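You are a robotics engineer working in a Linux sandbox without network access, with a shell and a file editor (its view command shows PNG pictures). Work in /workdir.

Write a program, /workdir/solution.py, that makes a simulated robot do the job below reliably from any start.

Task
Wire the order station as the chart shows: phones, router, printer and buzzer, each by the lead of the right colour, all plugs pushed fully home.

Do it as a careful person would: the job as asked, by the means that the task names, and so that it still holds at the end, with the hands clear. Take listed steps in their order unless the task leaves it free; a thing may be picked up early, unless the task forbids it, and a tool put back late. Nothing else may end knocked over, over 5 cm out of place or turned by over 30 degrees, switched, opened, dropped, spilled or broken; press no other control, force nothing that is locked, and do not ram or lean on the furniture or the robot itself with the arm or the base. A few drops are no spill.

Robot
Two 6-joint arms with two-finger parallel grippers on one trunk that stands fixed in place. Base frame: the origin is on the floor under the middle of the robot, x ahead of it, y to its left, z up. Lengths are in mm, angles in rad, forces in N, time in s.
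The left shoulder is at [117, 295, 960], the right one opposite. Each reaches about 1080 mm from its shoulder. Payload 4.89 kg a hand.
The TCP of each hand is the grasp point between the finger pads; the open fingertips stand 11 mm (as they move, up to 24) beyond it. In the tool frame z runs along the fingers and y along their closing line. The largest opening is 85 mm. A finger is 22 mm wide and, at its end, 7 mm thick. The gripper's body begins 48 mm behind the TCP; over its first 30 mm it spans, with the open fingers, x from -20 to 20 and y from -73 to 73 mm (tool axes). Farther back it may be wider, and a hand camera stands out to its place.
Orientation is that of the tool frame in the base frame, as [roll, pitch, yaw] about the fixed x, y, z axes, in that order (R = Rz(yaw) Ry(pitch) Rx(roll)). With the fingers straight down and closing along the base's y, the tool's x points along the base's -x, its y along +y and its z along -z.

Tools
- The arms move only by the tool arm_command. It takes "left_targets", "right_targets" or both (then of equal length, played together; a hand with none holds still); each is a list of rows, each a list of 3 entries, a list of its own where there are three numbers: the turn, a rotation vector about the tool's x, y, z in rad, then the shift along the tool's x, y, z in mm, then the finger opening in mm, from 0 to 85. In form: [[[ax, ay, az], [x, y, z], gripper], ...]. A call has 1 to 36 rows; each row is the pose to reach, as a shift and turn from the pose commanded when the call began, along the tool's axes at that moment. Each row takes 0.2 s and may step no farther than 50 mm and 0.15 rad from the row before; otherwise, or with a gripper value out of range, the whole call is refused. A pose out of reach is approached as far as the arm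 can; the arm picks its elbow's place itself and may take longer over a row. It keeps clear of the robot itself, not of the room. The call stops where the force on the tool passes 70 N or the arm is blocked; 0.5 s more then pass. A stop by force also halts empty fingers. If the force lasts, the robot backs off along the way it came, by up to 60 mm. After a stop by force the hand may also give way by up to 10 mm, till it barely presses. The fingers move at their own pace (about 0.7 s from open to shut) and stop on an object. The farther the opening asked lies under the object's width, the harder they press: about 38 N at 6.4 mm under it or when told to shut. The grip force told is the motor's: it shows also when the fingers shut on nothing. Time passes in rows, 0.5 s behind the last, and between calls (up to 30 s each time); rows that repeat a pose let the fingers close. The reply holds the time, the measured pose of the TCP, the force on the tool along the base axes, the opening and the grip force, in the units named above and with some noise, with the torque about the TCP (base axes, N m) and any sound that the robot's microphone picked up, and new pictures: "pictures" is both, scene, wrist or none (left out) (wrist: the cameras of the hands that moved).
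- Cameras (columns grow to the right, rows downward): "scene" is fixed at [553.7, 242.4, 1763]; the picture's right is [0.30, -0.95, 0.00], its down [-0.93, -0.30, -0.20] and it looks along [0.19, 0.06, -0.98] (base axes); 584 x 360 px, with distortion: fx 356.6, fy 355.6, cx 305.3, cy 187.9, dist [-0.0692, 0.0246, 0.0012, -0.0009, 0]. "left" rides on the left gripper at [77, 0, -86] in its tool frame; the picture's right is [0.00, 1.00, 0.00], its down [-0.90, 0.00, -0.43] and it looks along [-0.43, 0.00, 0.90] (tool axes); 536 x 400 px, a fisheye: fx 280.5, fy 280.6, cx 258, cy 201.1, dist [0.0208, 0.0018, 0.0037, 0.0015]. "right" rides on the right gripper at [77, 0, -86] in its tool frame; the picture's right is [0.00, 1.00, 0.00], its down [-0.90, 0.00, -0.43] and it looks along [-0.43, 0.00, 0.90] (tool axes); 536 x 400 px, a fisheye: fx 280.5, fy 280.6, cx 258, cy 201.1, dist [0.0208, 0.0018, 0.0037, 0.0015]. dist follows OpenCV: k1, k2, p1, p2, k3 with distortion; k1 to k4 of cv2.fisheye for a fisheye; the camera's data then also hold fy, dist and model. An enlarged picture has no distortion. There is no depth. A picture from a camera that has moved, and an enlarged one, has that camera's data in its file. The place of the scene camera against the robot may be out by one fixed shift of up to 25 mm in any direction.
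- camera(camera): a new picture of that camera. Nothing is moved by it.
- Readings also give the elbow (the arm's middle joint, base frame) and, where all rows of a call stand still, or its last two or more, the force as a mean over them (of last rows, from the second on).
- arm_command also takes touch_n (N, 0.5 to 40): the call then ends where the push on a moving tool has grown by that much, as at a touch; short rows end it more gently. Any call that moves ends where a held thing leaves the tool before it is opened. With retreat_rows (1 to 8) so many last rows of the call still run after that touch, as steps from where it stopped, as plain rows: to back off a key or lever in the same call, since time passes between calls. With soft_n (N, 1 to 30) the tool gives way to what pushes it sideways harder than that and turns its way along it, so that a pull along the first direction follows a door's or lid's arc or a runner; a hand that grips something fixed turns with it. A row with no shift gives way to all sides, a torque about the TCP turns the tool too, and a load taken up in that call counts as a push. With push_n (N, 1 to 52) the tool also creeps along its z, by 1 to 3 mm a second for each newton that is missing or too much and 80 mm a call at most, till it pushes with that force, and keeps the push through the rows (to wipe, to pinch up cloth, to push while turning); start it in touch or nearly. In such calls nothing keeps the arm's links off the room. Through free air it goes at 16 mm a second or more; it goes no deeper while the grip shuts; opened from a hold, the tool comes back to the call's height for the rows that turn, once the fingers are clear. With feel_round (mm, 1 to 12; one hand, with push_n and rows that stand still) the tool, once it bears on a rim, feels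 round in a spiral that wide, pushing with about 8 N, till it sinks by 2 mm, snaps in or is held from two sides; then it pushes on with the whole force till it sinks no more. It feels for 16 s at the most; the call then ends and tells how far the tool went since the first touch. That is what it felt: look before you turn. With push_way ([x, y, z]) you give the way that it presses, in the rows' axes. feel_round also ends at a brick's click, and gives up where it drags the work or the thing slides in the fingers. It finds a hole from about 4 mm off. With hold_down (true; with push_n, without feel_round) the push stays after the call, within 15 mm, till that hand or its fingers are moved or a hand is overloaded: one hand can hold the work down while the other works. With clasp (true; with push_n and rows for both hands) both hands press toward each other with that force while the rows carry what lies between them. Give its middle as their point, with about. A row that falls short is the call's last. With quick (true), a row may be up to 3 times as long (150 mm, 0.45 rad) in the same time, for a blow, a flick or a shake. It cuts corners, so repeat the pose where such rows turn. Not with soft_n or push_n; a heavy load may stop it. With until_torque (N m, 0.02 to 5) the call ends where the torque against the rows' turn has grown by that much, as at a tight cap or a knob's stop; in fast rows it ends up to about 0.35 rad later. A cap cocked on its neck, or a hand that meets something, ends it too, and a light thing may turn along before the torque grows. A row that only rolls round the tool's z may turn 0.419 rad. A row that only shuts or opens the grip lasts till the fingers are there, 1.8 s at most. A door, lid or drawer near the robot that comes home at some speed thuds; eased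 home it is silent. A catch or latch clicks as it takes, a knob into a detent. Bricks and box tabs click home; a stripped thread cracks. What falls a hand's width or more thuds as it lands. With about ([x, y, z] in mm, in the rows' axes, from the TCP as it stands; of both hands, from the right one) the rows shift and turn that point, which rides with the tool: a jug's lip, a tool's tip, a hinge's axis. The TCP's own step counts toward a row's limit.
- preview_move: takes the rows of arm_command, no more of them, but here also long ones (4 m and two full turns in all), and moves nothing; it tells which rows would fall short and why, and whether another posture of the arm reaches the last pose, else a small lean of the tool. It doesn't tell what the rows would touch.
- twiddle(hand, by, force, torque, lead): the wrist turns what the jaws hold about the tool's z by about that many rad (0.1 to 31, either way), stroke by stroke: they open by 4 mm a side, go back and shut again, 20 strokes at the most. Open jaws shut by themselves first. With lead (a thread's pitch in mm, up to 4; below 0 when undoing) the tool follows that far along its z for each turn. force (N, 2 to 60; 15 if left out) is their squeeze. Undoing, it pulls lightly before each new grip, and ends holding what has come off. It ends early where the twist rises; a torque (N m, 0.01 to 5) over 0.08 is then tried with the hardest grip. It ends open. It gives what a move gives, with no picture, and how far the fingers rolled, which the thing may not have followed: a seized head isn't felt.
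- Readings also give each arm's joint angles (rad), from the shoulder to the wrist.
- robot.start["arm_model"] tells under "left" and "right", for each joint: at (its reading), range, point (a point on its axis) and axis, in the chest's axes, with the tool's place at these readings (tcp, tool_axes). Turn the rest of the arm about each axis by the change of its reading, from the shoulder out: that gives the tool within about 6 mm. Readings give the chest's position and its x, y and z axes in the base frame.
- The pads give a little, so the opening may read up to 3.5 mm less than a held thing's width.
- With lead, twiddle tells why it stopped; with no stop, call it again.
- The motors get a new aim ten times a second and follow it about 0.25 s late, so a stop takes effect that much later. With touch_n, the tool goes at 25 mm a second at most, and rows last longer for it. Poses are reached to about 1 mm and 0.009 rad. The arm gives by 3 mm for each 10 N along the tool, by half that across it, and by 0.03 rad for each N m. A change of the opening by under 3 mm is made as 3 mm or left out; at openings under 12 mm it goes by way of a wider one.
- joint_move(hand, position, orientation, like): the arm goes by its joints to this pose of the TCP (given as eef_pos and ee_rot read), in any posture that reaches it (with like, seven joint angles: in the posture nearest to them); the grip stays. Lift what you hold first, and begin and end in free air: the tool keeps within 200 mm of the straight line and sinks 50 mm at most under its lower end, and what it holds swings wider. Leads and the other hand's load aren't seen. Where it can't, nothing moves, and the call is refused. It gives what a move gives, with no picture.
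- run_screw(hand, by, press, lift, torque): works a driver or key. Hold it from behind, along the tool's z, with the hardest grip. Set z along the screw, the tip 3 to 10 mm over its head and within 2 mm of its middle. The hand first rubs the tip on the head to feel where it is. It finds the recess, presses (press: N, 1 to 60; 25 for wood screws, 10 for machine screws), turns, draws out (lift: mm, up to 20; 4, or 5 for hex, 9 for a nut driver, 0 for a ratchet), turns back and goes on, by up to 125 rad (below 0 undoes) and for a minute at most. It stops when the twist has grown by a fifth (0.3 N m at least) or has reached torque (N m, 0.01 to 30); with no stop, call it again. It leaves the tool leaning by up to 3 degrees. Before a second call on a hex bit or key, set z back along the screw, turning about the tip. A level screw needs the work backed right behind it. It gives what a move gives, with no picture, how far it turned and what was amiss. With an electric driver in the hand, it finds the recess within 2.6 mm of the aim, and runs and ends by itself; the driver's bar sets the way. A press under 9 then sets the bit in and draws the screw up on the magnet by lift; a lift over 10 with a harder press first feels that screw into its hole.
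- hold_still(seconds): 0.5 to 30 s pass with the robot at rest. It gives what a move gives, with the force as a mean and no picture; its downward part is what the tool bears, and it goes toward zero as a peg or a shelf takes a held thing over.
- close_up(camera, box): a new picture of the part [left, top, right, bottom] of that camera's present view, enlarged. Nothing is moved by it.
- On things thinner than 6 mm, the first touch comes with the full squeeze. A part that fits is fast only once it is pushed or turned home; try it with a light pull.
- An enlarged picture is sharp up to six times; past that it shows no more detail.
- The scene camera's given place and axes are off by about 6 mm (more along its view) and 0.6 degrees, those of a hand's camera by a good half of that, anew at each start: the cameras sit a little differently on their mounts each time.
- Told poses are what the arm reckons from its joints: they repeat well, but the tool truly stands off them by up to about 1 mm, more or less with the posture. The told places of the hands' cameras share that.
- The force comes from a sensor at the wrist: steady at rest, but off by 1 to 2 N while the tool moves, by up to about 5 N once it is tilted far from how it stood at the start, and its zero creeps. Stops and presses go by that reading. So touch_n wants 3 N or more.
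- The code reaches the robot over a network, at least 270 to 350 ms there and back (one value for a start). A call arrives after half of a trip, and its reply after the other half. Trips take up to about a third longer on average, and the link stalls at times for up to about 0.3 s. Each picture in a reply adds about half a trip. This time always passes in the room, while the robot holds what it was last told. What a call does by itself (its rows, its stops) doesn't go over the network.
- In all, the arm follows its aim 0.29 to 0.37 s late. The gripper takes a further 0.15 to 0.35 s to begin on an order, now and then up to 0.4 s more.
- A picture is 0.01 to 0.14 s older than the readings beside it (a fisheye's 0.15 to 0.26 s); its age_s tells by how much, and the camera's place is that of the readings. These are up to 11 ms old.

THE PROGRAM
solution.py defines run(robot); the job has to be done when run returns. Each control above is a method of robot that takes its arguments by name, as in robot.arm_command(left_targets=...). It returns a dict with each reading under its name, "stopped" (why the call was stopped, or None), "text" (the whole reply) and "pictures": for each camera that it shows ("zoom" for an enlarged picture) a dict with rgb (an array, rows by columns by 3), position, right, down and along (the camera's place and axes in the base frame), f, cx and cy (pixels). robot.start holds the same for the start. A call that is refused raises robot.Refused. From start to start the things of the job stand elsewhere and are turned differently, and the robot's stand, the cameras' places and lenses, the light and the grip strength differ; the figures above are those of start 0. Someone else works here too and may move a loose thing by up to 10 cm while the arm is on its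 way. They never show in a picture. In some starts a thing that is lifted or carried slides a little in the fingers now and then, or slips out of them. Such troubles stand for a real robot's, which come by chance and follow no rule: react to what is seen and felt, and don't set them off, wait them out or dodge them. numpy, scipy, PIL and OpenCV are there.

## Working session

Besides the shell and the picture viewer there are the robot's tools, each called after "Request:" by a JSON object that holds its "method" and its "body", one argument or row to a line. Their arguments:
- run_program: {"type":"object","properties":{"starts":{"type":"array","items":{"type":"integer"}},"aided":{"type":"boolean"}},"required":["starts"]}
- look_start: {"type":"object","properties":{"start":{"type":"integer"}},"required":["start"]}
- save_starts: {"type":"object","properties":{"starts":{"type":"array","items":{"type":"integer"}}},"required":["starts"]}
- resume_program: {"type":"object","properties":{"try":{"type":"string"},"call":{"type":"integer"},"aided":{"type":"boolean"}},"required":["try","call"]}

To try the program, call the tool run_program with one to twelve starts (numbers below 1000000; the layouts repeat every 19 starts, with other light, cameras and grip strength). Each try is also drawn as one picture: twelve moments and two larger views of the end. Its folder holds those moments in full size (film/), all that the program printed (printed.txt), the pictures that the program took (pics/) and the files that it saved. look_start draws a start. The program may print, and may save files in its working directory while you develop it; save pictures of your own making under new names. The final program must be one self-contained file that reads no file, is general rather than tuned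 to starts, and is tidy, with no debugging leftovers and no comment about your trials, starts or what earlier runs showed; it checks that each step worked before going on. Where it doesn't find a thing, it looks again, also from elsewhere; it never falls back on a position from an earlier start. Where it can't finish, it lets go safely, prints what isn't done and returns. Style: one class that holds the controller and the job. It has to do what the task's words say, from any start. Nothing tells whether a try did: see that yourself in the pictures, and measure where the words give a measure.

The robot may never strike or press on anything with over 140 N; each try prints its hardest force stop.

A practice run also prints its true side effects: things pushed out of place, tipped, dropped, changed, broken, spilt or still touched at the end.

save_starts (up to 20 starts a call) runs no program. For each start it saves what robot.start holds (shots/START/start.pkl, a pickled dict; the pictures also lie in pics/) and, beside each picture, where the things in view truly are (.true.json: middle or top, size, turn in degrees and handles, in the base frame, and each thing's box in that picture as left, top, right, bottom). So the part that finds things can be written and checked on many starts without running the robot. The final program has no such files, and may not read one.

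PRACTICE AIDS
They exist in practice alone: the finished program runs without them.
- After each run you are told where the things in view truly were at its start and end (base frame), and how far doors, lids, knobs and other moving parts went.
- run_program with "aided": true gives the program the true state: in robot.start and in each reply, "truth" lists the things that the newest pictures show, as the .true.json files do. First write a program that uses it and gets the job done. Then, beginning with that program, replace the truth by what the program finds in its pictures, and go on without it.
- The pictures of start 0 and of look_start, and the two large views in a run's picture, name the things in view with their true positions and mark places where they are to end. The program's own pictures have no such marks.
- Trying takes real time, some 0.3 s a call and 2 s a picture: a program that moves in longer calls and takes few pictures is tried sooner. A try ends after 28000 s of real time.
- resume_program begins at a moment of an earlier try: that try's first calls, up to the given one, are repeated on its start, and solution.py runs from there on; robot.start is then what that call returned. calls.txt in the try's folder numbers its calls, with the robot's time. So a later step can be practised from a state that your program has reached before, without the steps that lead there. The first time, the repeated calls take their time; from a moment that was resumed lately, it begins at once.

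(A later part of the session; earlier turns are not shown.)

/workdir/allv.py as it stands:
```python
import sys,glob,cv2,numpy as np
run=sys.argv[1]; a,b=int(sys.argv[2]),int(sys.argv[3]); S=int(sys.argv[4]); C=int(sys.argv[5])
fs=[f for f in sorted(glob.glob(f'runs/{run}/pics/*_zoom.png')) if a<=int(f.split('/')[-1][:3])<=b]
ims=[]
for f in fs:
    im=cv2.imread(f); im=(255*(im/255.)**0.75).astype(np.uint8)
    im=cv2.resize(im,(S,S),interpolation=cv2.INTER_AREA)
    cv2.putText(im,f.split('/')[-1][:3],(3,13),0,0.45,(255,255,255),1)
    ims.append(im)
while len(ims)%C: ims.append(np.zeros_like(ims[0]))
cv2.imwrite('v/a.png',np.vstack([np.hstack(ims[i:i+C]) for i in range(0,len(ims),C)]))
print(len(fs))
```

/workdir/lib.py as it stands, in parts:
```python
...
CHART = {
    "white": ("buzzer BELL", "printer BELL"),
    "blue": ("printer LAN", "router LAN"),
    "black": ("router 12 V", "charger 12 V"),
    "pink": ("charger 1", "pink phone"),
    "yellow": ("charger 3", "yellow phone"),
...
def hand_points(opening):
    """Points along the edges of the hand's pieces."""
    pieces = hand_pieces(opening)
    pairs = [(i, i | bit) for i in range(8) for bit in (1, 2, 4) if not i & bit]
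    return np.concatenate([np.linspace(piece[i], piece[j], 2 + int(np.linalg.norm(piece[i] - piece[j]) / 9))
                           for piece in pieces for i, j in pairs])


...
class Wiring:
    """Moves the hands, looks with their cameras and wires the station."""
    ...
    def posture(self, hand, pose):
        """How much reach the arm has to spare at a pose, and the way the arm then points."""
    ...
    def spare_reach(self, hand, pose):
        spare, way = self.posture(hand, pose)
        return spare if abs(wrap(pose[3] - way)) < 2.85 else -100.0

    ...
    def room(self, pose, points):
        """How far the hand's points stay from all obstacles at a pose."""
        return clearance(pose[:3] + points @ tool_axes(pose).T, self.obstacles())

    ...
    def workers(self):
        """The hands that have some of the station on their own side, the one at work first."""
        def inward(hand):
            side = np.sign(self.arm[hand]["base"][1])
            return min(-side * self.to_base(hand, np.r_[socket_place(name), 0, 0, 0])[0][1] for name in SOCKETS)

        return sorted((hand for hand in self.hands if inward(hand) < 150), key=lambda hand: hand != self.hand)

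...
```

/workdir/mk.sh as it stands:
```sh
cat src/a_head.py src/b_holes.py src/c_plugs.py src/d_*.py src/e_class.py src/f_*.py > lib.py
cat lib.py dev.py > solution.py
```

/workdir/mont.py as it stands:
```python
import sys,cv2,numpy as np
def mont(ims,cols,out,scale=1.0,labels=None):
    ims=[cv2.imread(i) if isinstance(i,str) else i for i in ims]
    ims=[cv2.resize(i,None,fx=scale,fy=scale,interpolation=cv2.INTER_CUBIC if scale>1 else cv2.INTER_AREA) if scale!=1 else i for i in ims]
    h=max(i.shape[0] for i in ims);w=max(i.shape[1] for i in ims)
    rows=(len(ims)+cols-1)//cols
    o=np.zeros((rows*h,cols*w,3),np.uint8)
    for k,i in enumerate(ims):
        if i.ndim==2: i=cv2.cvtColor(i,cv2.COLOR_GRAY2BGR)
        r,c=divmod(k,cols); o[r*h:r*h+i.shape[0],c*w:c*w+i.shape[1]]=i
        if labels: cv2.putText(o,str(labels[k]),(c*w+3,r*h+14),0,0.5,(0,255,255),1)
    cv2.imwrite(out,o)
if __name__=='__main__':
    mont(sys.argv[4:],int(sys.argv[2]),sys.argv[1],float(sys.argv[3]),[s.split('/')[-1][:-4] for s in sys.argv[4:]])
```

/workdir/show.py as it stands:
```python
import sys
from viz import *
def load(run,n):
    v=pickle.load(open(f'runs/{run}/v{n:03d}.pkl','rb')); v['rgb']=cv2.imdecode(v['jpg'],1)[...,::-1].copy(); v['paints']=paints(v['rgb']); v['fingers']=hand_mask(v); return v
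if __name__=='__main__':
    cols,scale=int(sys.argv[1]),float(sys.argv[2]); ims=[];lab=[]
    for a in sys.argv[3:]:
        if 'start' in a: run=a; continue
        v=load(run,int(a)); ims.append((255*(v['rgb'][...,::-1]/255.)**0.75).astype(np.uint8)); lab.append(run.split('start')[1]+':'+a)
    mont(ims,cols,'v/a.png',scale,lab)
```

View /workdir/v/b.png

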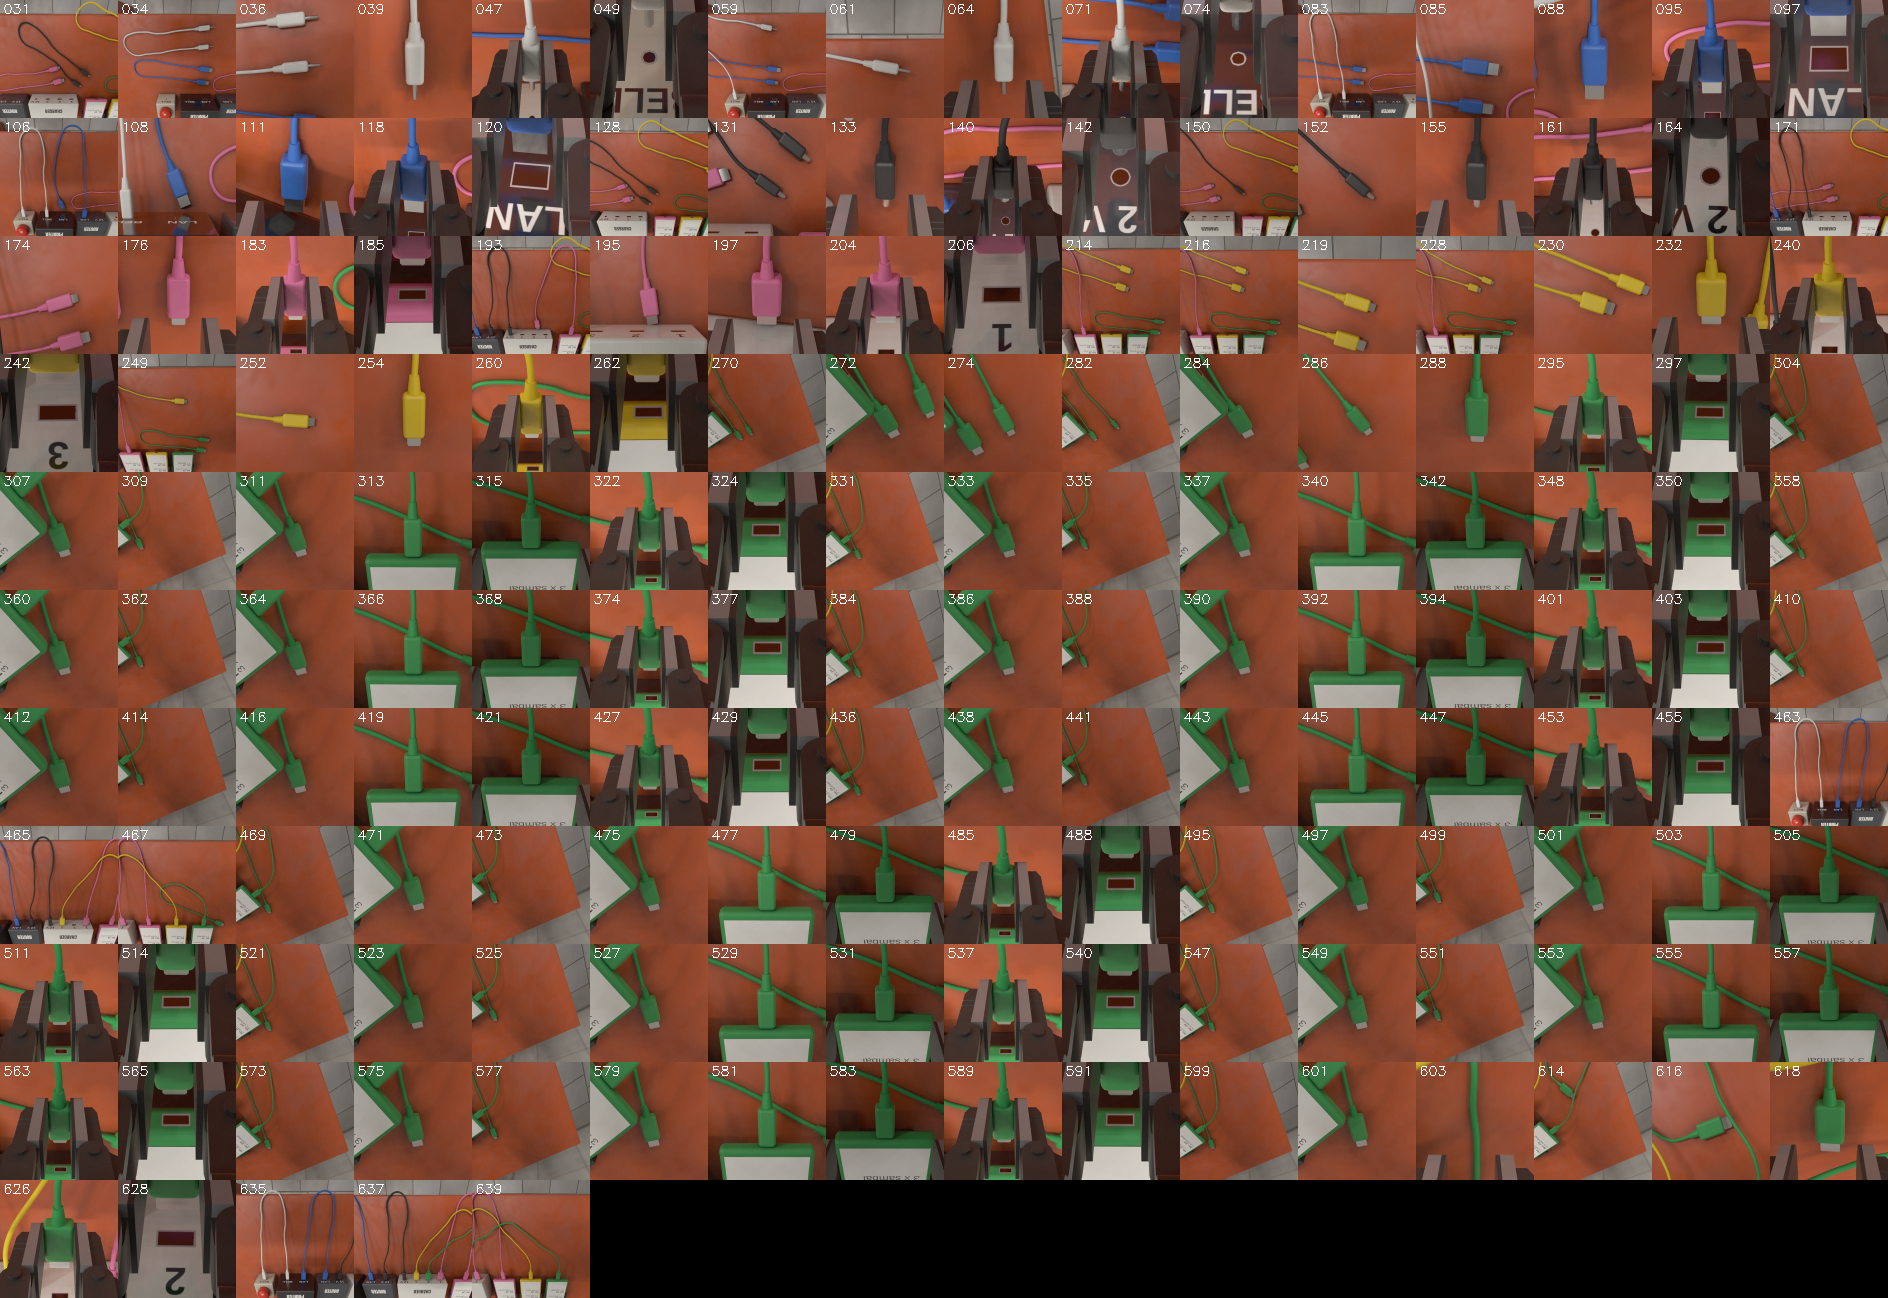

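View /workdir/v/a.png

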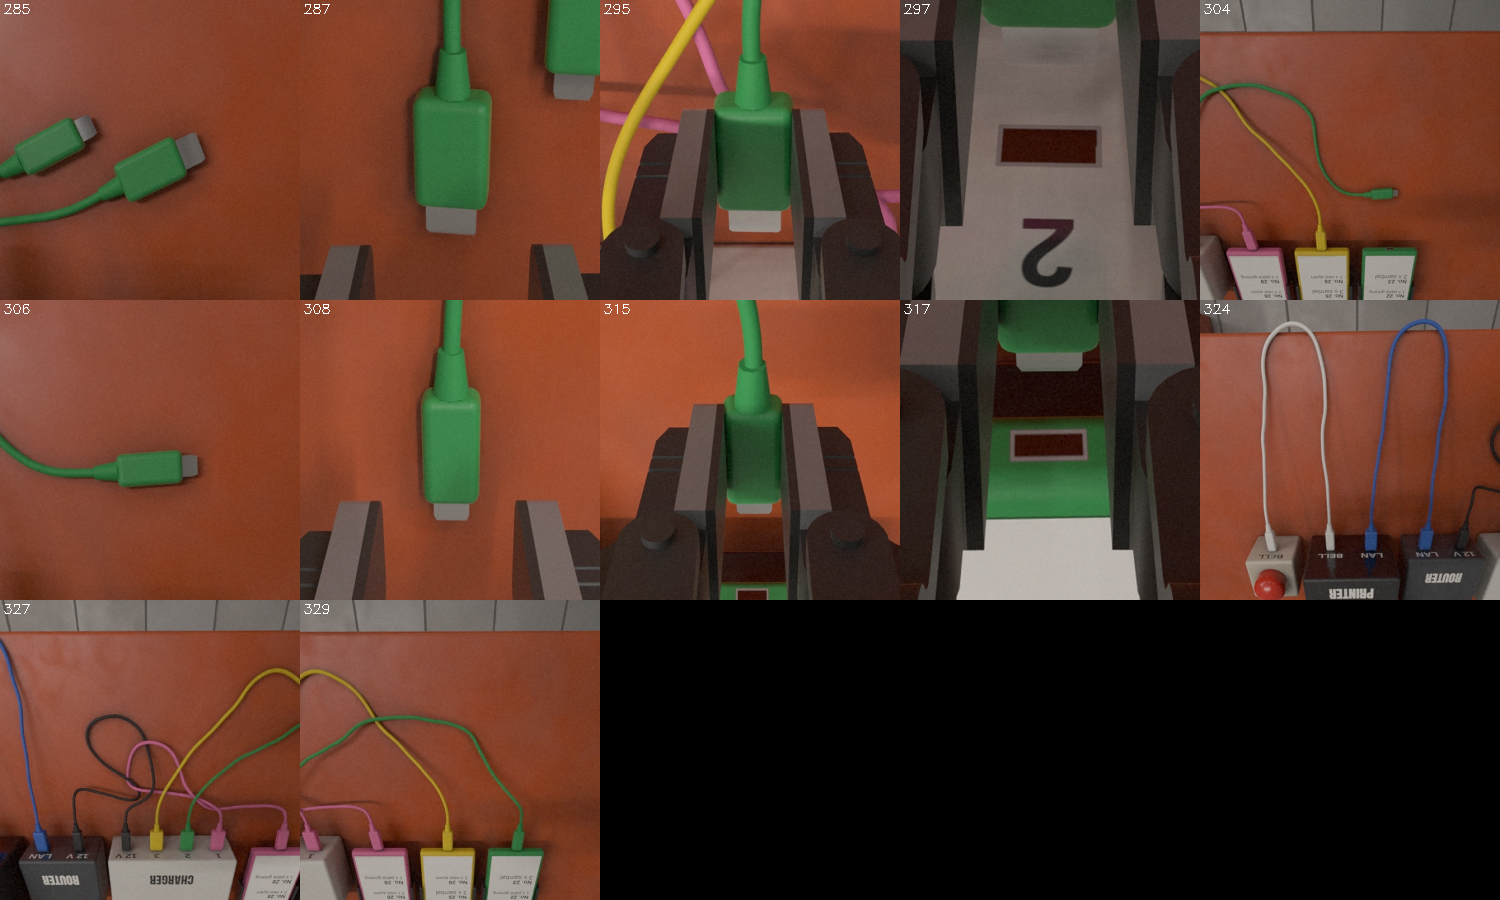

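```bash
cd /workdir && cp solution.py final_v6.py && cat dev.py && cat res.py && cat ed.py && cat lg2.py && cat e10.py && grep -n "close_up" runs/029_start109/calls.txt | awk '{print NR": "$0}' | sed -n 70,100p; ls runs/029_start109/pics/*_zoom.png | awk '{print NR": "$0}' | sed -n 70,100p | sed 's/runs.*pics.//' | tr '\n' ' '
```

```text
import os, pickle, time, builtins
np.set_printoptions(suppress=True, linewidth=200)
LOG = open('log.txt', 'w')
def note(*w):
    builtins.print(*w, file=LOG, flush=True)
def say(p):
    return f"{p.kind}{' SIDE' if p.on_side else ''} {p.place.round(1)} {np.degrees(p.angles).round(0)} {p.fit:.2f}"
class Dev(Wiring):
    n = 0
    def look(self, middle, radius):
        v = super().look(middle, radius)
        Dev.n += 1
        keep = {k: x for k, x in v.items() if k not in ('raw', 'paints', 'fingers', 'rgb')}
        keep['jpg'] = cv2.imencode('.jpg', v['rgb'][..., ::-1], [cv2.IMWRITE_JPEG_QUALITY, 97, cv2.IMWRITE_JPEG_SAMPLING_FACTOR, cv2.IMWRITE_JPEG_SAMPLING_FACTOR_444])[1]
        state = dict(seated=set(self.seated), station=self.station, mount_error=self.mount_error, arm=self.arm, offset=getattr(self, 'offset', 0), lens={h: {k: x for k, x in l.items() if k != 'rgb'} for h, l in self.lens.items()})
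        with open(f'v{Dev.n:03d}.pkl', 'wb') as f: pickle.dump(dict(keep, hand=self.hand, middle=middle, radius=radius, time=self.reply['time_s'], **state), f)
        LOG.write(f'[{Dev.n}]')
        return v

def run(robot):
    t0 = time.time(); w = Dev(robot); left = None
    try: w.run(); left = w.unfinished()
    except Exception:
        import traceback; note(traceback.format_exc()); print(traceback.format_exc()[-600:])
    note('END', left, w.reply['time_s'], 'real', round(time.time() - t0), 'cpu', round(time.process_time()))

"""res.py RUN VIEW exp.py : builds solution.py that resumes just after that view, with the state of then."""
import sys,pickle,types,base64,subprocess,re
subprocess.run(['sh','mk.sh'])
from viz import *
def state(run,n):
    s=int(run.split('start')[1].split('_')[0]); v=pickle.load(open(f'runs/{run}/v{n:03d}.pkl','rb'))
    if 'lens' in v: lens,arm=v['lens'],v['arm']
    else:
        w=Wiring(types.SimpleNamespace(start=pickle.load(open(f'shots/{s}/start.pkl','rb')))); lens,arm=w.lens,w.arm
    lens={h:{k:x for k,x in l.items() if k!='rgb'} for h,l in lens.items()}
    calls=[l.split()[0] for l in open(f'runs/{run}/calls.txt') if 'close_up' in l]
    off=v.get('offset',0)
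    return dict(lens=lens,arm=arm,station=v['station'],mount_error=v['mount_error'],seated=v['seated'],hand=v['hand'],offset=off+n),calls[off+n-1]
def plain(x):
    if isinstance(x,dict): return '{'+','.join(f'{k!r}:{plain(v)}' for k,v in x.items())+'}'
    if isinstance(x,np.ndarray): return f'np.array({x.tolist()!r})'
    if isinstance(x,np.generic): return repr(x.item())
    return repr(x)
args=sys.argv[2:]; states=[]
for run,n in zip(args[::2],args[1::2]):
    st,call=state(run,int(n)); t=pickle.load(open(f'runs/{run}/v{int(n):03d}.pkl','rb'))['time']; print(run,'call',call,'time',t); states.append((t,st))
open('solution.py','a').write('\nSTATES=['+','.join(f'({t},{plain(s)})' for t,s in states)+']\n'+'''
def run(robot):
    w=Dev.__new__(Dev); w.robot=robot; w.hands=("left","right"); w.reply=robot.hold_still(seconds=0.5)
    w.__dict__.update(min(STATES,key=lambda s:abs(s[0]+1.2-w.reply['time_s']))[1])
    for l in w.lens.values(): l['rgb']=np.zeros((400,536,3),np.uint8)
    w.aim={h:w.reading(h) for h in w.hands}; w.opening={h:(0.0 if w.reply[h+'_finger_force']>15 else w.reply[h+'_opening'].__round__()) for h in w.hands}
    w.opening={h:min(o,85) for h,o in w.opening.items()}
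    w.surveyed={w.hand}; w.unsettled=[]; w.loose=[]; w.views=[]; w.failed=[]; w.moved=dict.fromkeys(CHART,0); w.popped=False; w.missed=0
    t0=time.time()
    try: experiment(w)
    except Exception:
        import traceback; note(traceback.format_exc()); print(traceback.format_exc()[-600:])
    note('END',sorted(set(SOCKETS)-w.seated),w.reply['time_s'],'real',round(time.time()-t0))
'''+open(sys.argv[1]).read())
def sub(f,a,b,n=1):
    s=open(f).read(); assert s.count(a)>=1,(f,a); open(f,'w').write(s.replace(a,b) if n==0 else s.replace(a,b,n))
def cut(f,a,b,new):
    s=open(f).read(); i=s.index(a); j=s.index(b,i); open(f,'w').write(s[:i]+new+s[j:])
A,B,C,D,E,F=('src/'+n+'.py' for n in ('a_head','b_holes','c_plugs','d_maps','e_class','f_job'))
"""lg2.py RUN [from-view] [to-view]: one line per step, plain successes shortened"""
import sys,re,subprocess
run=sys.argv[1]; a=int(sys.argv[2]) if len(sys.argv)>2 else 0; b=int(sys.argv[3]) if len(sys.argv)>3 else 9999
t=open(f'runs/{run}/log.txt').read()
t=re.sub(r"np\.float64|array|[()',]","",t); t=re.sub(r" +"," ",t).replace('[ ','[').replace(' ]',']')
def rnd(s): return re.sub(r'-?\d+\.\d*',lambda m:str(round(float(m[0]))),s)
def plugs(s): return ' '.join(f"{k}{'S' if sd else ''}({rnd(p).replace(' ',',')};{rnd(an).split()[0]}°{f[1:]})" for k,sd,p,an,f in re.findall(r'(usb-a|usb-c|lan|jack|barrel)( SIDE)? \[(.*?)\] \[(.*?)\] (-?\d\.\d+)',s))
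n=0; out=''
for l in t.split('\n'):
    m=re.match(r'((?:\[\d+\])*)(.*)',l)
    if m[1]: n=int(re.findall(r'\d+',m[1])[-1])
    l=m[2].strip(); w=l.split()
    if not w or not a<=n<=b: continue
    if w[0] in 'white blue black pink yellow green'.split(): out+=f'\n{n} {w[0][:3]} {plugs(l)}'
    elif w[0]=='seen' and float(w[-1])<0.6: out+=' seen:'+plugs(l)
    elif w[0]=='grasp': out+=' G'+('' if w[2]!='None' else 'L')+(re.search(r'(\d+\.\d+) (left|right)',l)[1] if re.search('left|right',l) else '-')
    elif w[0]=='hover' and (float(w[-1])<0.7): out+=' hov:'+plugs(l)
    elif w[0]=='down' and w[1]=='True': out+=' STOP'+rnd(' '.join(w[2:5]))
    elif w[0]=='grip': out+=' g' if abs(float(w[1])-float(w[2]))<0.8 and abs(float(w[-1][:-1]))<9 else f' GRIP{w[1]}/{w[2]}f{rnd(w[-1][:-1])}'
    elif w[0]=='held':
        mv=[float(x) for x in re.findall(r'-?\d+\.\d*',l.split('moved')[1])]; f=float(l.split('moved')[0].split()[-1])
        if max(map(abs,mv[:3]))>2 or max(map(abs,mv[3:]))>5 or f<0.5: out+=f' held{f}'+rnd(l.split('moved')[1]).replace(' ',',')
    elif w[0]=='press':
        if w[1]=='24': out+=' OK' if w[3]=='True' else ' NO'+w[4]+']'
        elif w[3]=='True': out+=' click2'
    elif w[0]=='slide': out+=f" slide({w[1]},{w[2]})>{rnd(w[4])[1:]},{rnd(w[5])}"+('' if 'True' in l else ' MISS')+(' z'+w[-1][:-1] if abs(float(w[-1][:-1]))>2 else '')
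    elif w[0]=='push': out+=f" push({w[1]},{w[2]})>{rnd(w[4])[1:]},{rnd(w[5])}"+(' z'+w[-1][:-1] if 'True' in l else '')
    elif w[0]=='pushed' and 'True' in l: out+=' pushstop'
    elif w[0]=='cable': out+=f' cable{rnd(w[1])}c{w[2]}'
    elif w[0]=='pinch': out+=' p'+w[1]
    elif w[0]=='draw' and 'True' in l: out+=' drawstop'
    elif w[0]=='lay': out+=' lay'+rnd(' '.join(w[1:3]))+']'
    elif w[0] in('in','secure'): out+=' '+(w[3] if w[0]=='in' else 'sec')+':'+plugs(l)
    elif w[0] in('high','hoist','regrip','drawout'): out+=' '+w[0]
    elif w[0] in ('shares','weave','over','sits'): out+='\n'+str(n)+' '+l
    elif w[0]=='unplug': out+=' unplug'+w[1]
    elif w[0]=='review': out+=f'\n{n} review '+' '.join(f'{k}:{x},{y}/{f}' for k,x,y,f in re.findall(r'(\w+ \w+(?: V)?) \[(\S+) (\S+)\] (-?[\d.]+)',l) if float(f)<0.4 or float(x)<-1 or abs(float(y))>1.5)
    elif w[0] in('SHORT','END','STOPPED','Traceback'): out+='\n'+l[:150]
print(out)
def experiment(w):
    w.opening[w.hand]=85
    w.review()
    for _ in range(3):
        if w.go_round(): break
    w.overview(200)
70: 246:246 540.5 s close_up
71: 252:252 554.4 s close_up
72: 254:254 557.4 s close_up
73: 261:261 573.3 s close_up
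74: 263:263 576.8 s close_up
75: 265:265 581.5 s close_up
76: 267:267 584.8 s close_up
77: 269:269 590.4 s close_up
78: 271:271 592.9 s close_up
79: 277:277 608.0 s close_up
80: 279:279 611.1 s close_up
81: 286:286 626.3 s close_up
82: 288:288 629.6 s close_up
83: 290:290 634.1 s close_up
84: 292:292 637.6 s close_up
85: 294:294 643.0 s close_up
86: 296:296 645.5 s close_up
87: 302:302 660.6 s close_up
88: 304:304 663.8 s close_up
89: 311:311 679.0 s close_up
90: 313:313 682.3 s close_up
91: 315:315 686.9 s close_up
92: 317:317 690.3 s close_up
93: 319:319 695.7 s close_up
94: 321:321 698.3 s close_up
95: 327:327 713.3 s close_up
96: 329:329 716.4 s close_up
97: 336:336 731.7 s close_up
98: 338:338 735.0 s close_up
99: 340:340 739.5 s close_up
100: 342:342 742.9 s close_up
70: 288_zoom.png 71: 295_zoom.png 72: 297_zoom.png 73: 304_zoom.png 74: 307_zoom.png 75: 309_zoom.png 76: 311_zoom.png 77: 313_zoom.png 78: 315_zoom.png 79: 322_zoom.png 80: 324_zoom.png 81: 331_zoom.png 82: 333_zoom.png 83: 335_zoom.png 84: 337_zoom.png 85: 340_zoom.png 86: 342_zoom.png 87: 348_zoom.png 88: 350_zoom.png 89: 358_zoom.png 90: 360_zoom.png 91: 362_zoom.png 92: 364_zoom.png 93: 366_zoom.png 94: 368_zoom.png 95: 374_zoom.png 96: 377_zoom.png 97: 384_zoom.png 98: 386_zoom.png 99: 388_zoom.png 100: 390_zoom.png 
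```

```bash
cd /workdir && python3 allv.py 029_start109 249 311 300 6
```

```text
18
```

View /workdir/v/a.png

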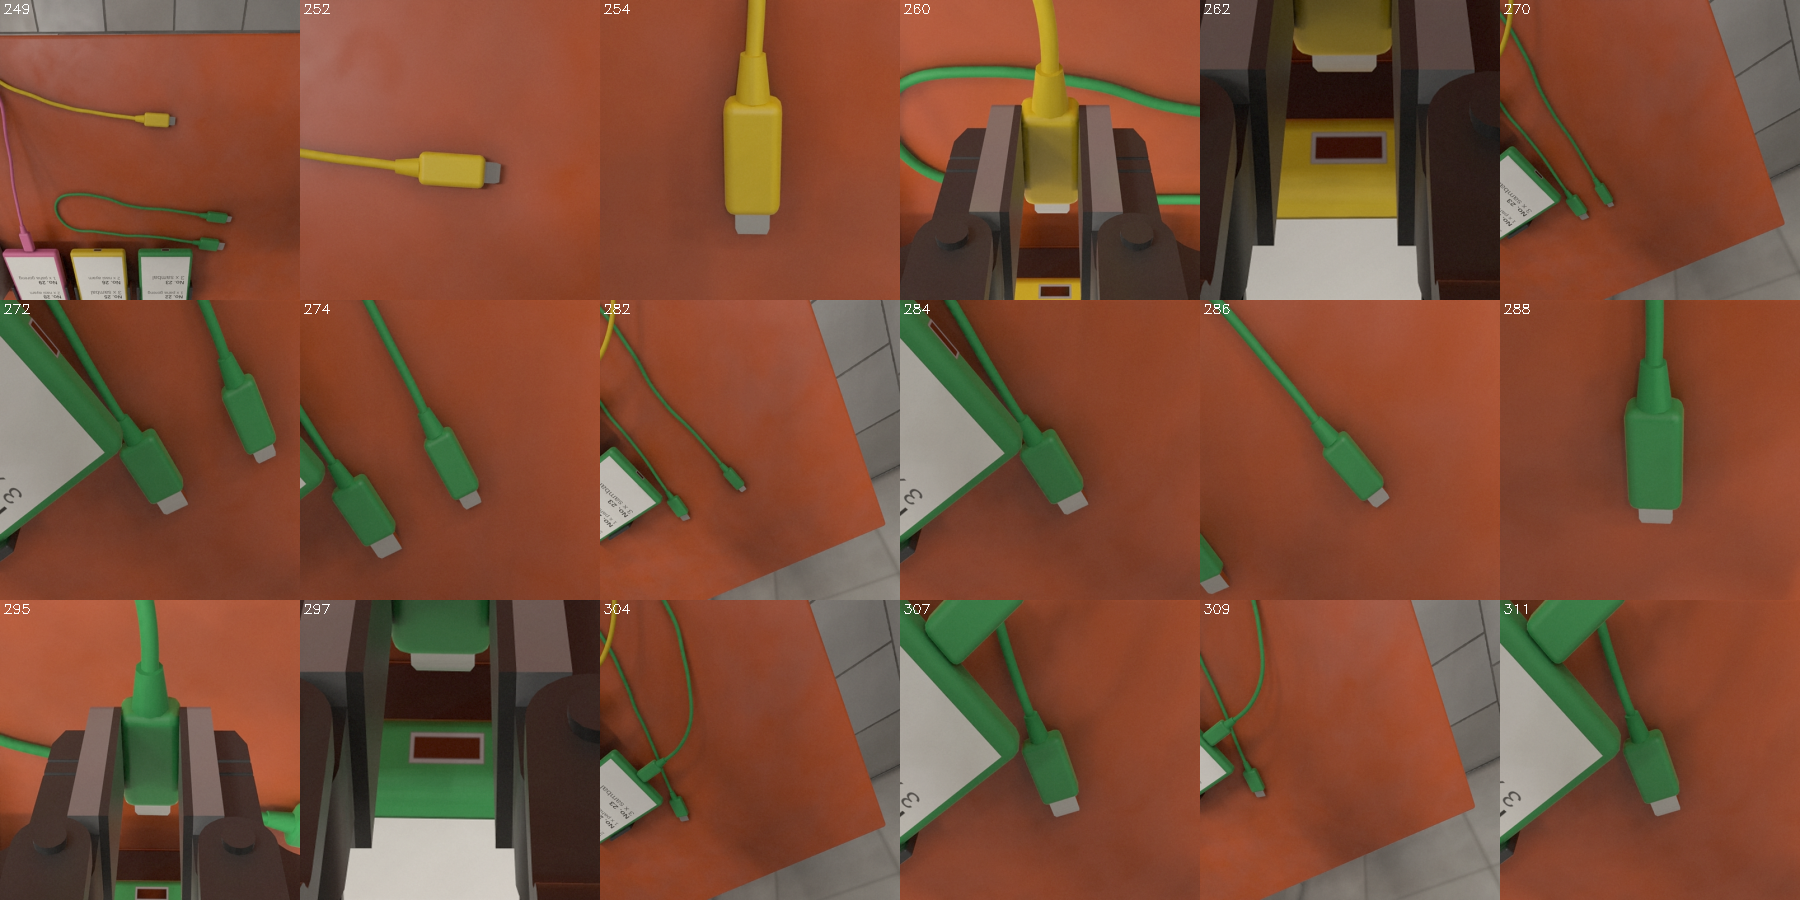

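```bash
cd /workdir && ls runs | grep -E "start(14|33|52|71|90|109)$"; cat runs/029_start109/pics/307_zoom.json | head -c 700; echo; cat viz.py | head -30; cat t_g.py | head -30; python3 lg2.py 023_start90 | tail -14
```

```text
015_start33
023_start90
029_start109
{"position": [896.5, -180.3, 931.0], "right": [-0.1224, 0.9925, 0.0006], "down": [0.6223, 0.0762, 0.7791], "along": [0.7732, 0.0958, -0.6269], "f": 861.7, "cx": 279.1, "cy": 634.9, "age_s": 0.235}
from lib import *
import pickle
from mont import mont
CAL={0:([814.72,346.01,740.6,-0.02],[-0.74,2.71,1.08,-0.01,0.03,0.43]),20:([815.59,245.16,740.7,0.14],[1.62,1.14,-1.33,0.31,-0.11,-0.33]),36:([815.04,293.22,740.6,-0.04],[2.05,3.07,-0.91,0.15,-0.14,-0.1]),16:([814.85,345.91,740.6,-0.04],[2.09,1.56,-0.18,0.08,0.51,0.34])}
def old(s,n):
    v=pickle.load(open(f'runs/007_start{s}/v{n:03d}.pkl','rb')); st,me=map(np.array,CAL[s]); st[3]=np.radians(st[3]); me[3:]=np.radians(me[3:])
    w=Wiring.corrected(v['raw'],me,st); pose=v['pose'].copy()
    pose[:3]=(v['station'][:3]+rot('z',v['station'][3])@pose[:3]-st[:3])@rot('z',st[3]); pose[3]+=v['station'][3]-st[3]
    w.update(pose=pose,opening=v['opening']); w['paints']=paints(w['rgb']); w['fingers']=hand_mask(w); return w
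PAL=np.array([[30,80,200],[0,200,0],[0,230,230],[200,100,255],[255,80,0],[255,255,255],[0,0,0],[128,128,128]],np.uint8)
def draw(v,plugs=(),gamma=0.7,edges=True):
    im=(255*(v['rgb'][...,::-1]/255.)**gamma).astype(np.uint8).copy()
    cv2.drawContours(im,cv2.findContours(v['fingers'],cv2.RETR_LIST,cv2.CHAIN_APPROX_SIMPLE)[0],-1,(255,255,0),1)
    for p in plugs:
        pts,nr,part,pm=outline(v,p)
        for q in project(v,p.place+pts@p.axes.T): cv2.circle(im,tuple(int(a*8) for a in q),8,(0,255,0),-1,cv2.LINE_AA,3)
        if edges:
            for q in edges_near(v,p,0.7)[2]: cv2.circle(im,tuple(int(a*8) for a in q),8,(255,0,255),-1,cv2.LINE_AA,3)
    return im
def note(*w): print(*w)
import lib; lib.note=note; lib.say=lambda p: say(p)
def say(p): return f"{p.colour} {p.kind}{' SIDE' if p.on_side else ''} {p.place.round(1)} {np.degrees(p.angles).round(1)} fit {p.fit:.2f}"
np.set_printoptions(suppress=True,linewidth=150,precision=2)
from show import *
v=load('022_start73',13)
for spot,yaw in spot_plugs(v,'green',v['middle'],175):
    for k in ('usb-a','usb-c'):
        p=read_plug([v],'green',[k],spot,yaw); print(spot,round(yaw,2),k,p.on_side,p.place.round(1),np.degrees(p.angles).round(),round(p.fit,2))
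142 gre usb-a(11,395,5;66°.84) G- GL-
144 gre usb-a(11,395,5;67°.85) G- GL- regrip
STOPPED pop [-49. 329. 38. -0. 0. 0.] unplugFalse hoist OK
148 gre usb-a(11,395,5;66°.85) G- GL-
150 gre usb-a(11,395,5;66°.87) G- GL- regrip
STOPPED pop [-50. 330. 38. -0. 0. 0.] unplugFalse hoist OK
156 review buzzer BELL:1.1,0.3/0.38 router 12 V:2.0,0.5/0.37
157 gre usb-a(10,395,5;65°.84) G- GL-
159 gre usb-a(10,395,5;66°.87) G- GL- regrip
STOPPED pop [-49. 330. 37. 0. -0. 0.] unplugFalse hoist OK
163 gre usb-a(10,395,5;65°.84) G- GL- cable114c2.6 p2.1
166 gre usb-a(-102,284,5;112°.84) G0.01 G0.0 g high OK
173 review router 12 V:1.9,-0.1/0.37
END [] 1332.4 real 2447 cpu 130
```

```bash
cd /workdir && grep -n "#D" src/f_job.py | cut -c1-170 | head -60
```

```text
52:        note("  seen", say(plug)) #D
110:        note("  grasp for", name, best and (round(best.cost, 2), best.hand, best.pose.round(2), round(np.linalg.norm(best.landing - best.pose)), best.opening)) #D
120:        note("  hover", say(plug)) #D
129:        note("  down", bool(stopped), short[:3].round(1), (self.force() - before).round(1)) #D
137:            note("  grip", self.gap(), plug.size[0], self.reply[self.hand + "_finger_force"], (self.force() - before).round(1)) #D
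165:        note("  lay", pose.round(2)) #D
232:                        note("  push", shift, tilt, "to", goal.round(), bool(self.reply["stopped"]), (self.pose() - pose)[:3].round(1)) #D
234:                        note("  pushed", (self.pose() - pose - way)[:3].round(1), self.force().round(1), bool(self.reply["stopped"])) #D
253:                    note("  slide", shift, tilt, "to", goal.round(), bool(touched), (self.pose() - pose)[:3].round(1)) #D
257:                        note("  slid", way[:2].round(), (self.pose() - pose - way)[:3].round(1), self.force().round(1), self.reply["stopped"]) #D
285:        note("  cable", length, round(cost, 1), pose.round(2), sideways[share.argmax()], round(share.max(), 2)) #D
291:            note("  pinch", self.gap(), (self.pose() - pose)[:3].round(1)) #D
311:                note("  draw", pose.round(1), bool(self.reply["stopped"]), self.pose()[:3].round(), self.gap()) #D
340:                note("  high", top[:3].round(), over[:3].round()) #D
350:        note("  hoist", top) #D
364:        note("  held", say(plug), "moved", (plug.place - guess.place).round(1), np.degrees(plug.angles - guess.angles).round(1)) #D
373:        note("  press", force, bool(stopped), clicked, (in_room(held, self.pose()).tip - aim).round(1), self.force().round(1)) #D
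386:        note("  hole", name, (hole - socket_place(name)).round(2)) #D
427:        note("  sits", name, say(plug)) #D
434:            note("  regrip", self.gap(), self.force().round(1)) #D
443:        note("  unplug", bool(stopped), self.pose().round(1), self.gap(), self.reply["text"][-60:].replace("\n", " ")) #D
505:                note("  in the way", rough.colour, say(rough)) #D
515:        note("  secure", say(rough)) #D
556:            note(colour, round(self.reply["time_s"]), [say(plug) for plug, _ in found]) #D
578:        note("  shares", [(name, round(covered_length(view, plug, rival))) for plug, name, rival in ends]) #D
589:        note("  over", rough.colour, start.round(), end.round(), spots[beyond][:1]) #D
609:            note("  weave", [(name, round(length), end.round()) for length, end, _, name in rights]) #D
625:        note("review", [(name, (plug.place - socket_place(name) + [14, 0, 0]).round(1)[:2].tolist(), round(plug.fit, 2)) for name, plug in seen.items()]) #D
672:                note(__import__("traceback").format_exc()) #D
```

```bash
cd /workdir && sh mk.sh && python3 lg2.py 023_start90 | sed -n '1,200p' | grep -n "gre" | head -12; cat > t_far.py <<'E'
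from show import *
import types
def wiring(v):
    w=Wiring.__new__(Wiring); w.hands=("left","right")
    for k in ('seated','station','mount_error','arm','lens','hand'): setattr(w,k,v[k])
    w.failed=[]; w.moved=dict.fromkeys(CHART,0); w.surveyed={w.hand}; w.loose=[]
    return w
if __name__=='__main__':
    v=load('023_start90',142); w=wiring(v)
    print(w.station,w.workers(),w.arm)
    for y in (430,380,330,280,230,180):
        print(y,[round(max(w.spare_reach('right',np.r_[x,y,h,yaw,0,t]) for yaw in (-1.3,-0.8,-0.3) for t in (0.3,0.7,1.1) for x in (-100,))) for h in (540,490,440,390,340,290,200,100)],
          [round(max(w.spare_reach('left',np.r_[x,y,h,yaw,0,t]) for yaw in (-1.3,-0.8,-0.3) for t in (0.3,0.7,1.1) for x in (-100,))) for h in (540,440,340,200,100)],
          [round(max(w.spare_reach('right',np.r_[x,y,h,yaw,0,t]) for yaw in (0,0.4,0.8) for t in (0.3,0.7,1.1) for x in (-100,))) for h in (540,490,440,390,340,290,200,100)])
    print('way',w.posture('right',np.r_[11,395,5,0,0,0]))
    for yaw in (0,0.4,0.9):
        print(yaw,[ (round(w.spare_reach('right',np.r_[11,395,55,yaw,0,t])), round(w.room(np.r_[11,395,11,yaw,0,t],hand_points(0)),1)) for t in (0.1,0.25,0.4,0.55,0.7)])
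E
python3 t_far.py
```

```text
14:64 gre usb-a(13,396,5;81°.91) usb-c(-31,402,4;81°.90) G- GL- G- push(-11,0.4)>-71,412
15:67 gre usb-c(-79,403,4;97°.92) usb-a(12,396,5;81°.89) G- GL- G2.37 G0.27 g OK
16:73 gre usb-a(11,396,5;72°.86) G- GL-
17:75 gre usb-a(11,396,5;72°.84) G- GL- regrip
19:79 gre usb-a(11,396,5;71°.85) G- GL-
20:81 gre usb-a(11,396,5;71°.85) G- GL- regrip
22:85 gre usb-a(11,396,5;71°.83) G- GL-
23:87 gre usb-a(11,396,5;71°.87) G- GL- regrip
25:91 gre usb-a(11,396,5;70°.84) G- GL-
26:93 gre usb-a(11,396,5;70°.85) G- GL- regrip
28:97 gre usb-a(11,396,5;69°.83) G- GL-
29:99 gre usb-a(11,395,5;70°.84) G- GL- regrip
{'left': array([ 713.68, -437.86,  740.6 ,   -0.79]), 'right': array([ 713.68, -437.86,  740.6 ,   -0.79])} ['right'] {'left': {'base': array([ 59.83, 420.12, 960.  ]), 'offset': np.float64(-133.9687688542256), 'tool': np.float64(242.02776047450396), 'wrist': np.float64(99.97680917737613), 'span': np.float64(817.0013106633351)}, 'right': {'base': array([  60.17, -419.88,  960.  ]), 'offset': np.float64(133.9900514076344), 'tool': np.float64(242.03671289908644), 'wrist': np.float64(99.91341380757844), 'span': np.float64(817.1499736323176)}}
430 [-143, -121, -101, -83, -69, -56, -41, -31] [-16, 23, 50, 67, 64] [50, 72, 91, 107, 119, 128, 136, 131]
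380 [-97, -74, -54, -35, -20, -7, 9, 18] [1, 40, 68, 86, 82] [93, 116, 136, 153, 166, 176, 184, 179]
330 [-52, -28, -7, 12, 29, 42, 59, 67] [16, 56, 84, 101, 97] [135, 159, 180, 199, 213, 224, 232, 226]
280 [-8, 17, 40, 60, 77, 91, 108, 116] [28, 68, 97, 114, 110] [175, 201, 224, 244, 259, 271, 280, 273]
230 [36, 63, 86, 107, 125, 140, 158, 164] [38, 78, 107, 124, 120] [214, 242, 267, 288, 305, 317, 328, 320]
180 [80, 107, 132, 154, 173, 189, 207, 212] [44, 85, 114, 131, 126] [252, 282, 308, 331, 317, 316, 327, 325]
way (np.float64(-49.50822272411847), np.float64(0.9112296389843864))
0 [(-40, np.float64(9.0)), (-21, np.float64(9.6)), (-5, np.float64(9.5)), (9, np.float64(10.8)), (18, np.float64(10.0))]
0.4 [(-32, np.float64(4.0)), (-1, np.float64(4.6)), (26, np.float64(4.4)), (49, np.float64(3.1)), (66, np.float64(-2.4))]
0.9 [(-27, np.float64(-0.2)), (12, np.float64(-4.0)), (46, np.float64(-4.8)), (76, np.float64(-6.0)), (99, np.float64(-4.6))]
```

```bash
cd /workdir && python3 lg2.py 028_start95 | cut -c1-200; python3 lg2.py 023_start76 | cut -c1-200 | tail -22; python3 - <<'E'
import glob,cv2,numpy as np
fs=sorted(glob.glob('/workdir/runs/029_start114/pics/*_zoom.png'))
import json
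out=[]
for f in fs:
    j=json.load(open(f[:-3]+'json'))
    if j['position'][2]>1050 and 100<int(f.split('/')[-1][:3])<260:
        im=cv2.imread(f); im=(255*(im/255.)**0.7).astype(np.uint8); im=cv2.resize(im,(560,560)); cv2.putText(im,f.split('/')[-1][:3],(3,18),0,0.6,(255,255,255),2); out.append(im)
print(len(out))
out=out[:9]
while len(out)%3: out.append(np.zeros_like(out[0]))
cv2.imwrite('/workdir/v/a.png',np.vstack([np.hstack(out[i:i+3]) for i in range(0,len(out),3)]))
E
```

```text
11 whi jack(-136,-224,6;82°.90) jack(-180,-218,6;82°.83) G0.26 G0.0 g OK
16 whi jack(-181,-218,6;73°.92) G0.0 G0.15 g OK
21 blu lan(-83,-242,6;77°.89) lan(-40,-251,6;77°.88) G0.0 G0.0 g OK
26 blu lan(-26,-247,6;25°.78) G1.35 G1.02 g OK
37 bla barrel(-48,84,6;91°.68) barrel(-92,87,6;87°.52) G0.6 hov:barrel(-48,83,6;91°.68) G0.64 g OK
42 bla barrel(-92,87,6;85°.72) G0.0 G0.0 g OK
47 pin usb-a(-76,6,5;104°.83) usb-c(-120,-28,4;95°.75) G0.37 G0.34 g OK
52 pin usb-a(-71,64,5;121°.76) G2.76 slide(6,0.1)>-106,74
54 pin usb-a(-100,80,5;106°.75) G2.04 G1.46 g OK
59 shares [charger 3 0 yellow phone 0 charger 2 0 green phone 0]
60 yel usb-c(-167,277,4;76°.90) usb-a(-124,267,5;76°.82) G0.18 G0.0 g high OK
65 yel usb-c(-171,276,4;90°.90) G0.24 G0.35 g OK
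70 gre usb-a(-19,294,5;114°.74) usb-c(-60,276,4;114°.70) G- slide(6,0.1)>-70,334
72 gre usb-c(-60,276,4;114°.72) usb-a(-50,318,5;114°.70) G1.79 G1.1 g high OK
77 gre usb-cS(-70,327,6;97°.73) G0.36 G0.14 g OK
84 review router 12 V:2.1,-0.4/0.37
END [] 683.8 real 1555 cpu 63

11 whi jack(-136,-225,6;82°.95) jack(-180,-218,6;82°.93) G0.6 G0.0 g held0.56,[2,-1,0],[0,2,0] OK
16 whi jack(-181,-219,5;73°.92) G0.85 G0.28 g OK
21 blu lan(-84,-242,6;77°.90) lan(-41,-252,6;78°.89) G0.85 G0.26 g held0.76,[2,-2,0],[0,0,0] OK
26 blu lan(-27,-248,6;21°.81) G0.99 G0.83 g OK
31 bla barrel(-48,84,6;91°.71) barrel(-93,87,6;87°.58) G0.83 hov:barrel(-48,83,6;91°.68) G0.6 g held0.47,[2,-2,1],[0,0,-2] OK
36 bla barrel(-92,86,6;86°.64) G1.1 G0.65 g OK
41 pin usb-a(-77,6,5;104°.90) usb-c(-120,-27,4;97°.85) G1.09 G0.1 g held0.62,[2,-1,0],[0,0,0] OK
46 pin usb-a(-74,67,5;121°.81) G2.98 slide(6,0.1)>-109,67 z2.4
48 pin usb-a(-72,75,5;111°.73) G3.41 G2.56 g held0.66,[2,-1,0],[0,-1,0] OK
53 shares set
54 yel usb-c(-167,278,4;76°.92) usb-a(-124,267,5;77°.88) G0.67 G0.26 g high OK
59 yel usb-c(-171,276,4;89°.93) G1.09 G0.08 g held0.67,[2,-2,0],[0,-1,1] OK
64 gre usb-c(-60,276,4;114°.81) usb-a(-20,294,5;115°.79) G- slide(6,0.1)>-70,334
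66 gre usb-c(-60,276,4;114°.83) usb-a(-51,318,5;114°.80) G1.68 G1.41 g high held0.83,[2,-1,0],[0,3,0] OK
71 gre usb-c(-61,315,4;93°.78) G0.97 G0.1 g OK
78 review router 12 V:0.9,-0.3/0.32 pink phone:-3.2,-5.6/0.61 regrip
81 review router 12 V:0.6,-0.2/0.31 pink phone:-5.6,-4.0/0.52 regrip
84 review router 12 V:0.7,-0.3/0.31 pink phone:-5.2,-4.0/0.51 regrip
87 review router 12 V:0.8,-0.3/0.31 pink phone:-5.6,-3.8/0.53
END [pink phone] 727.1 real 1320 cpu 54
9
```

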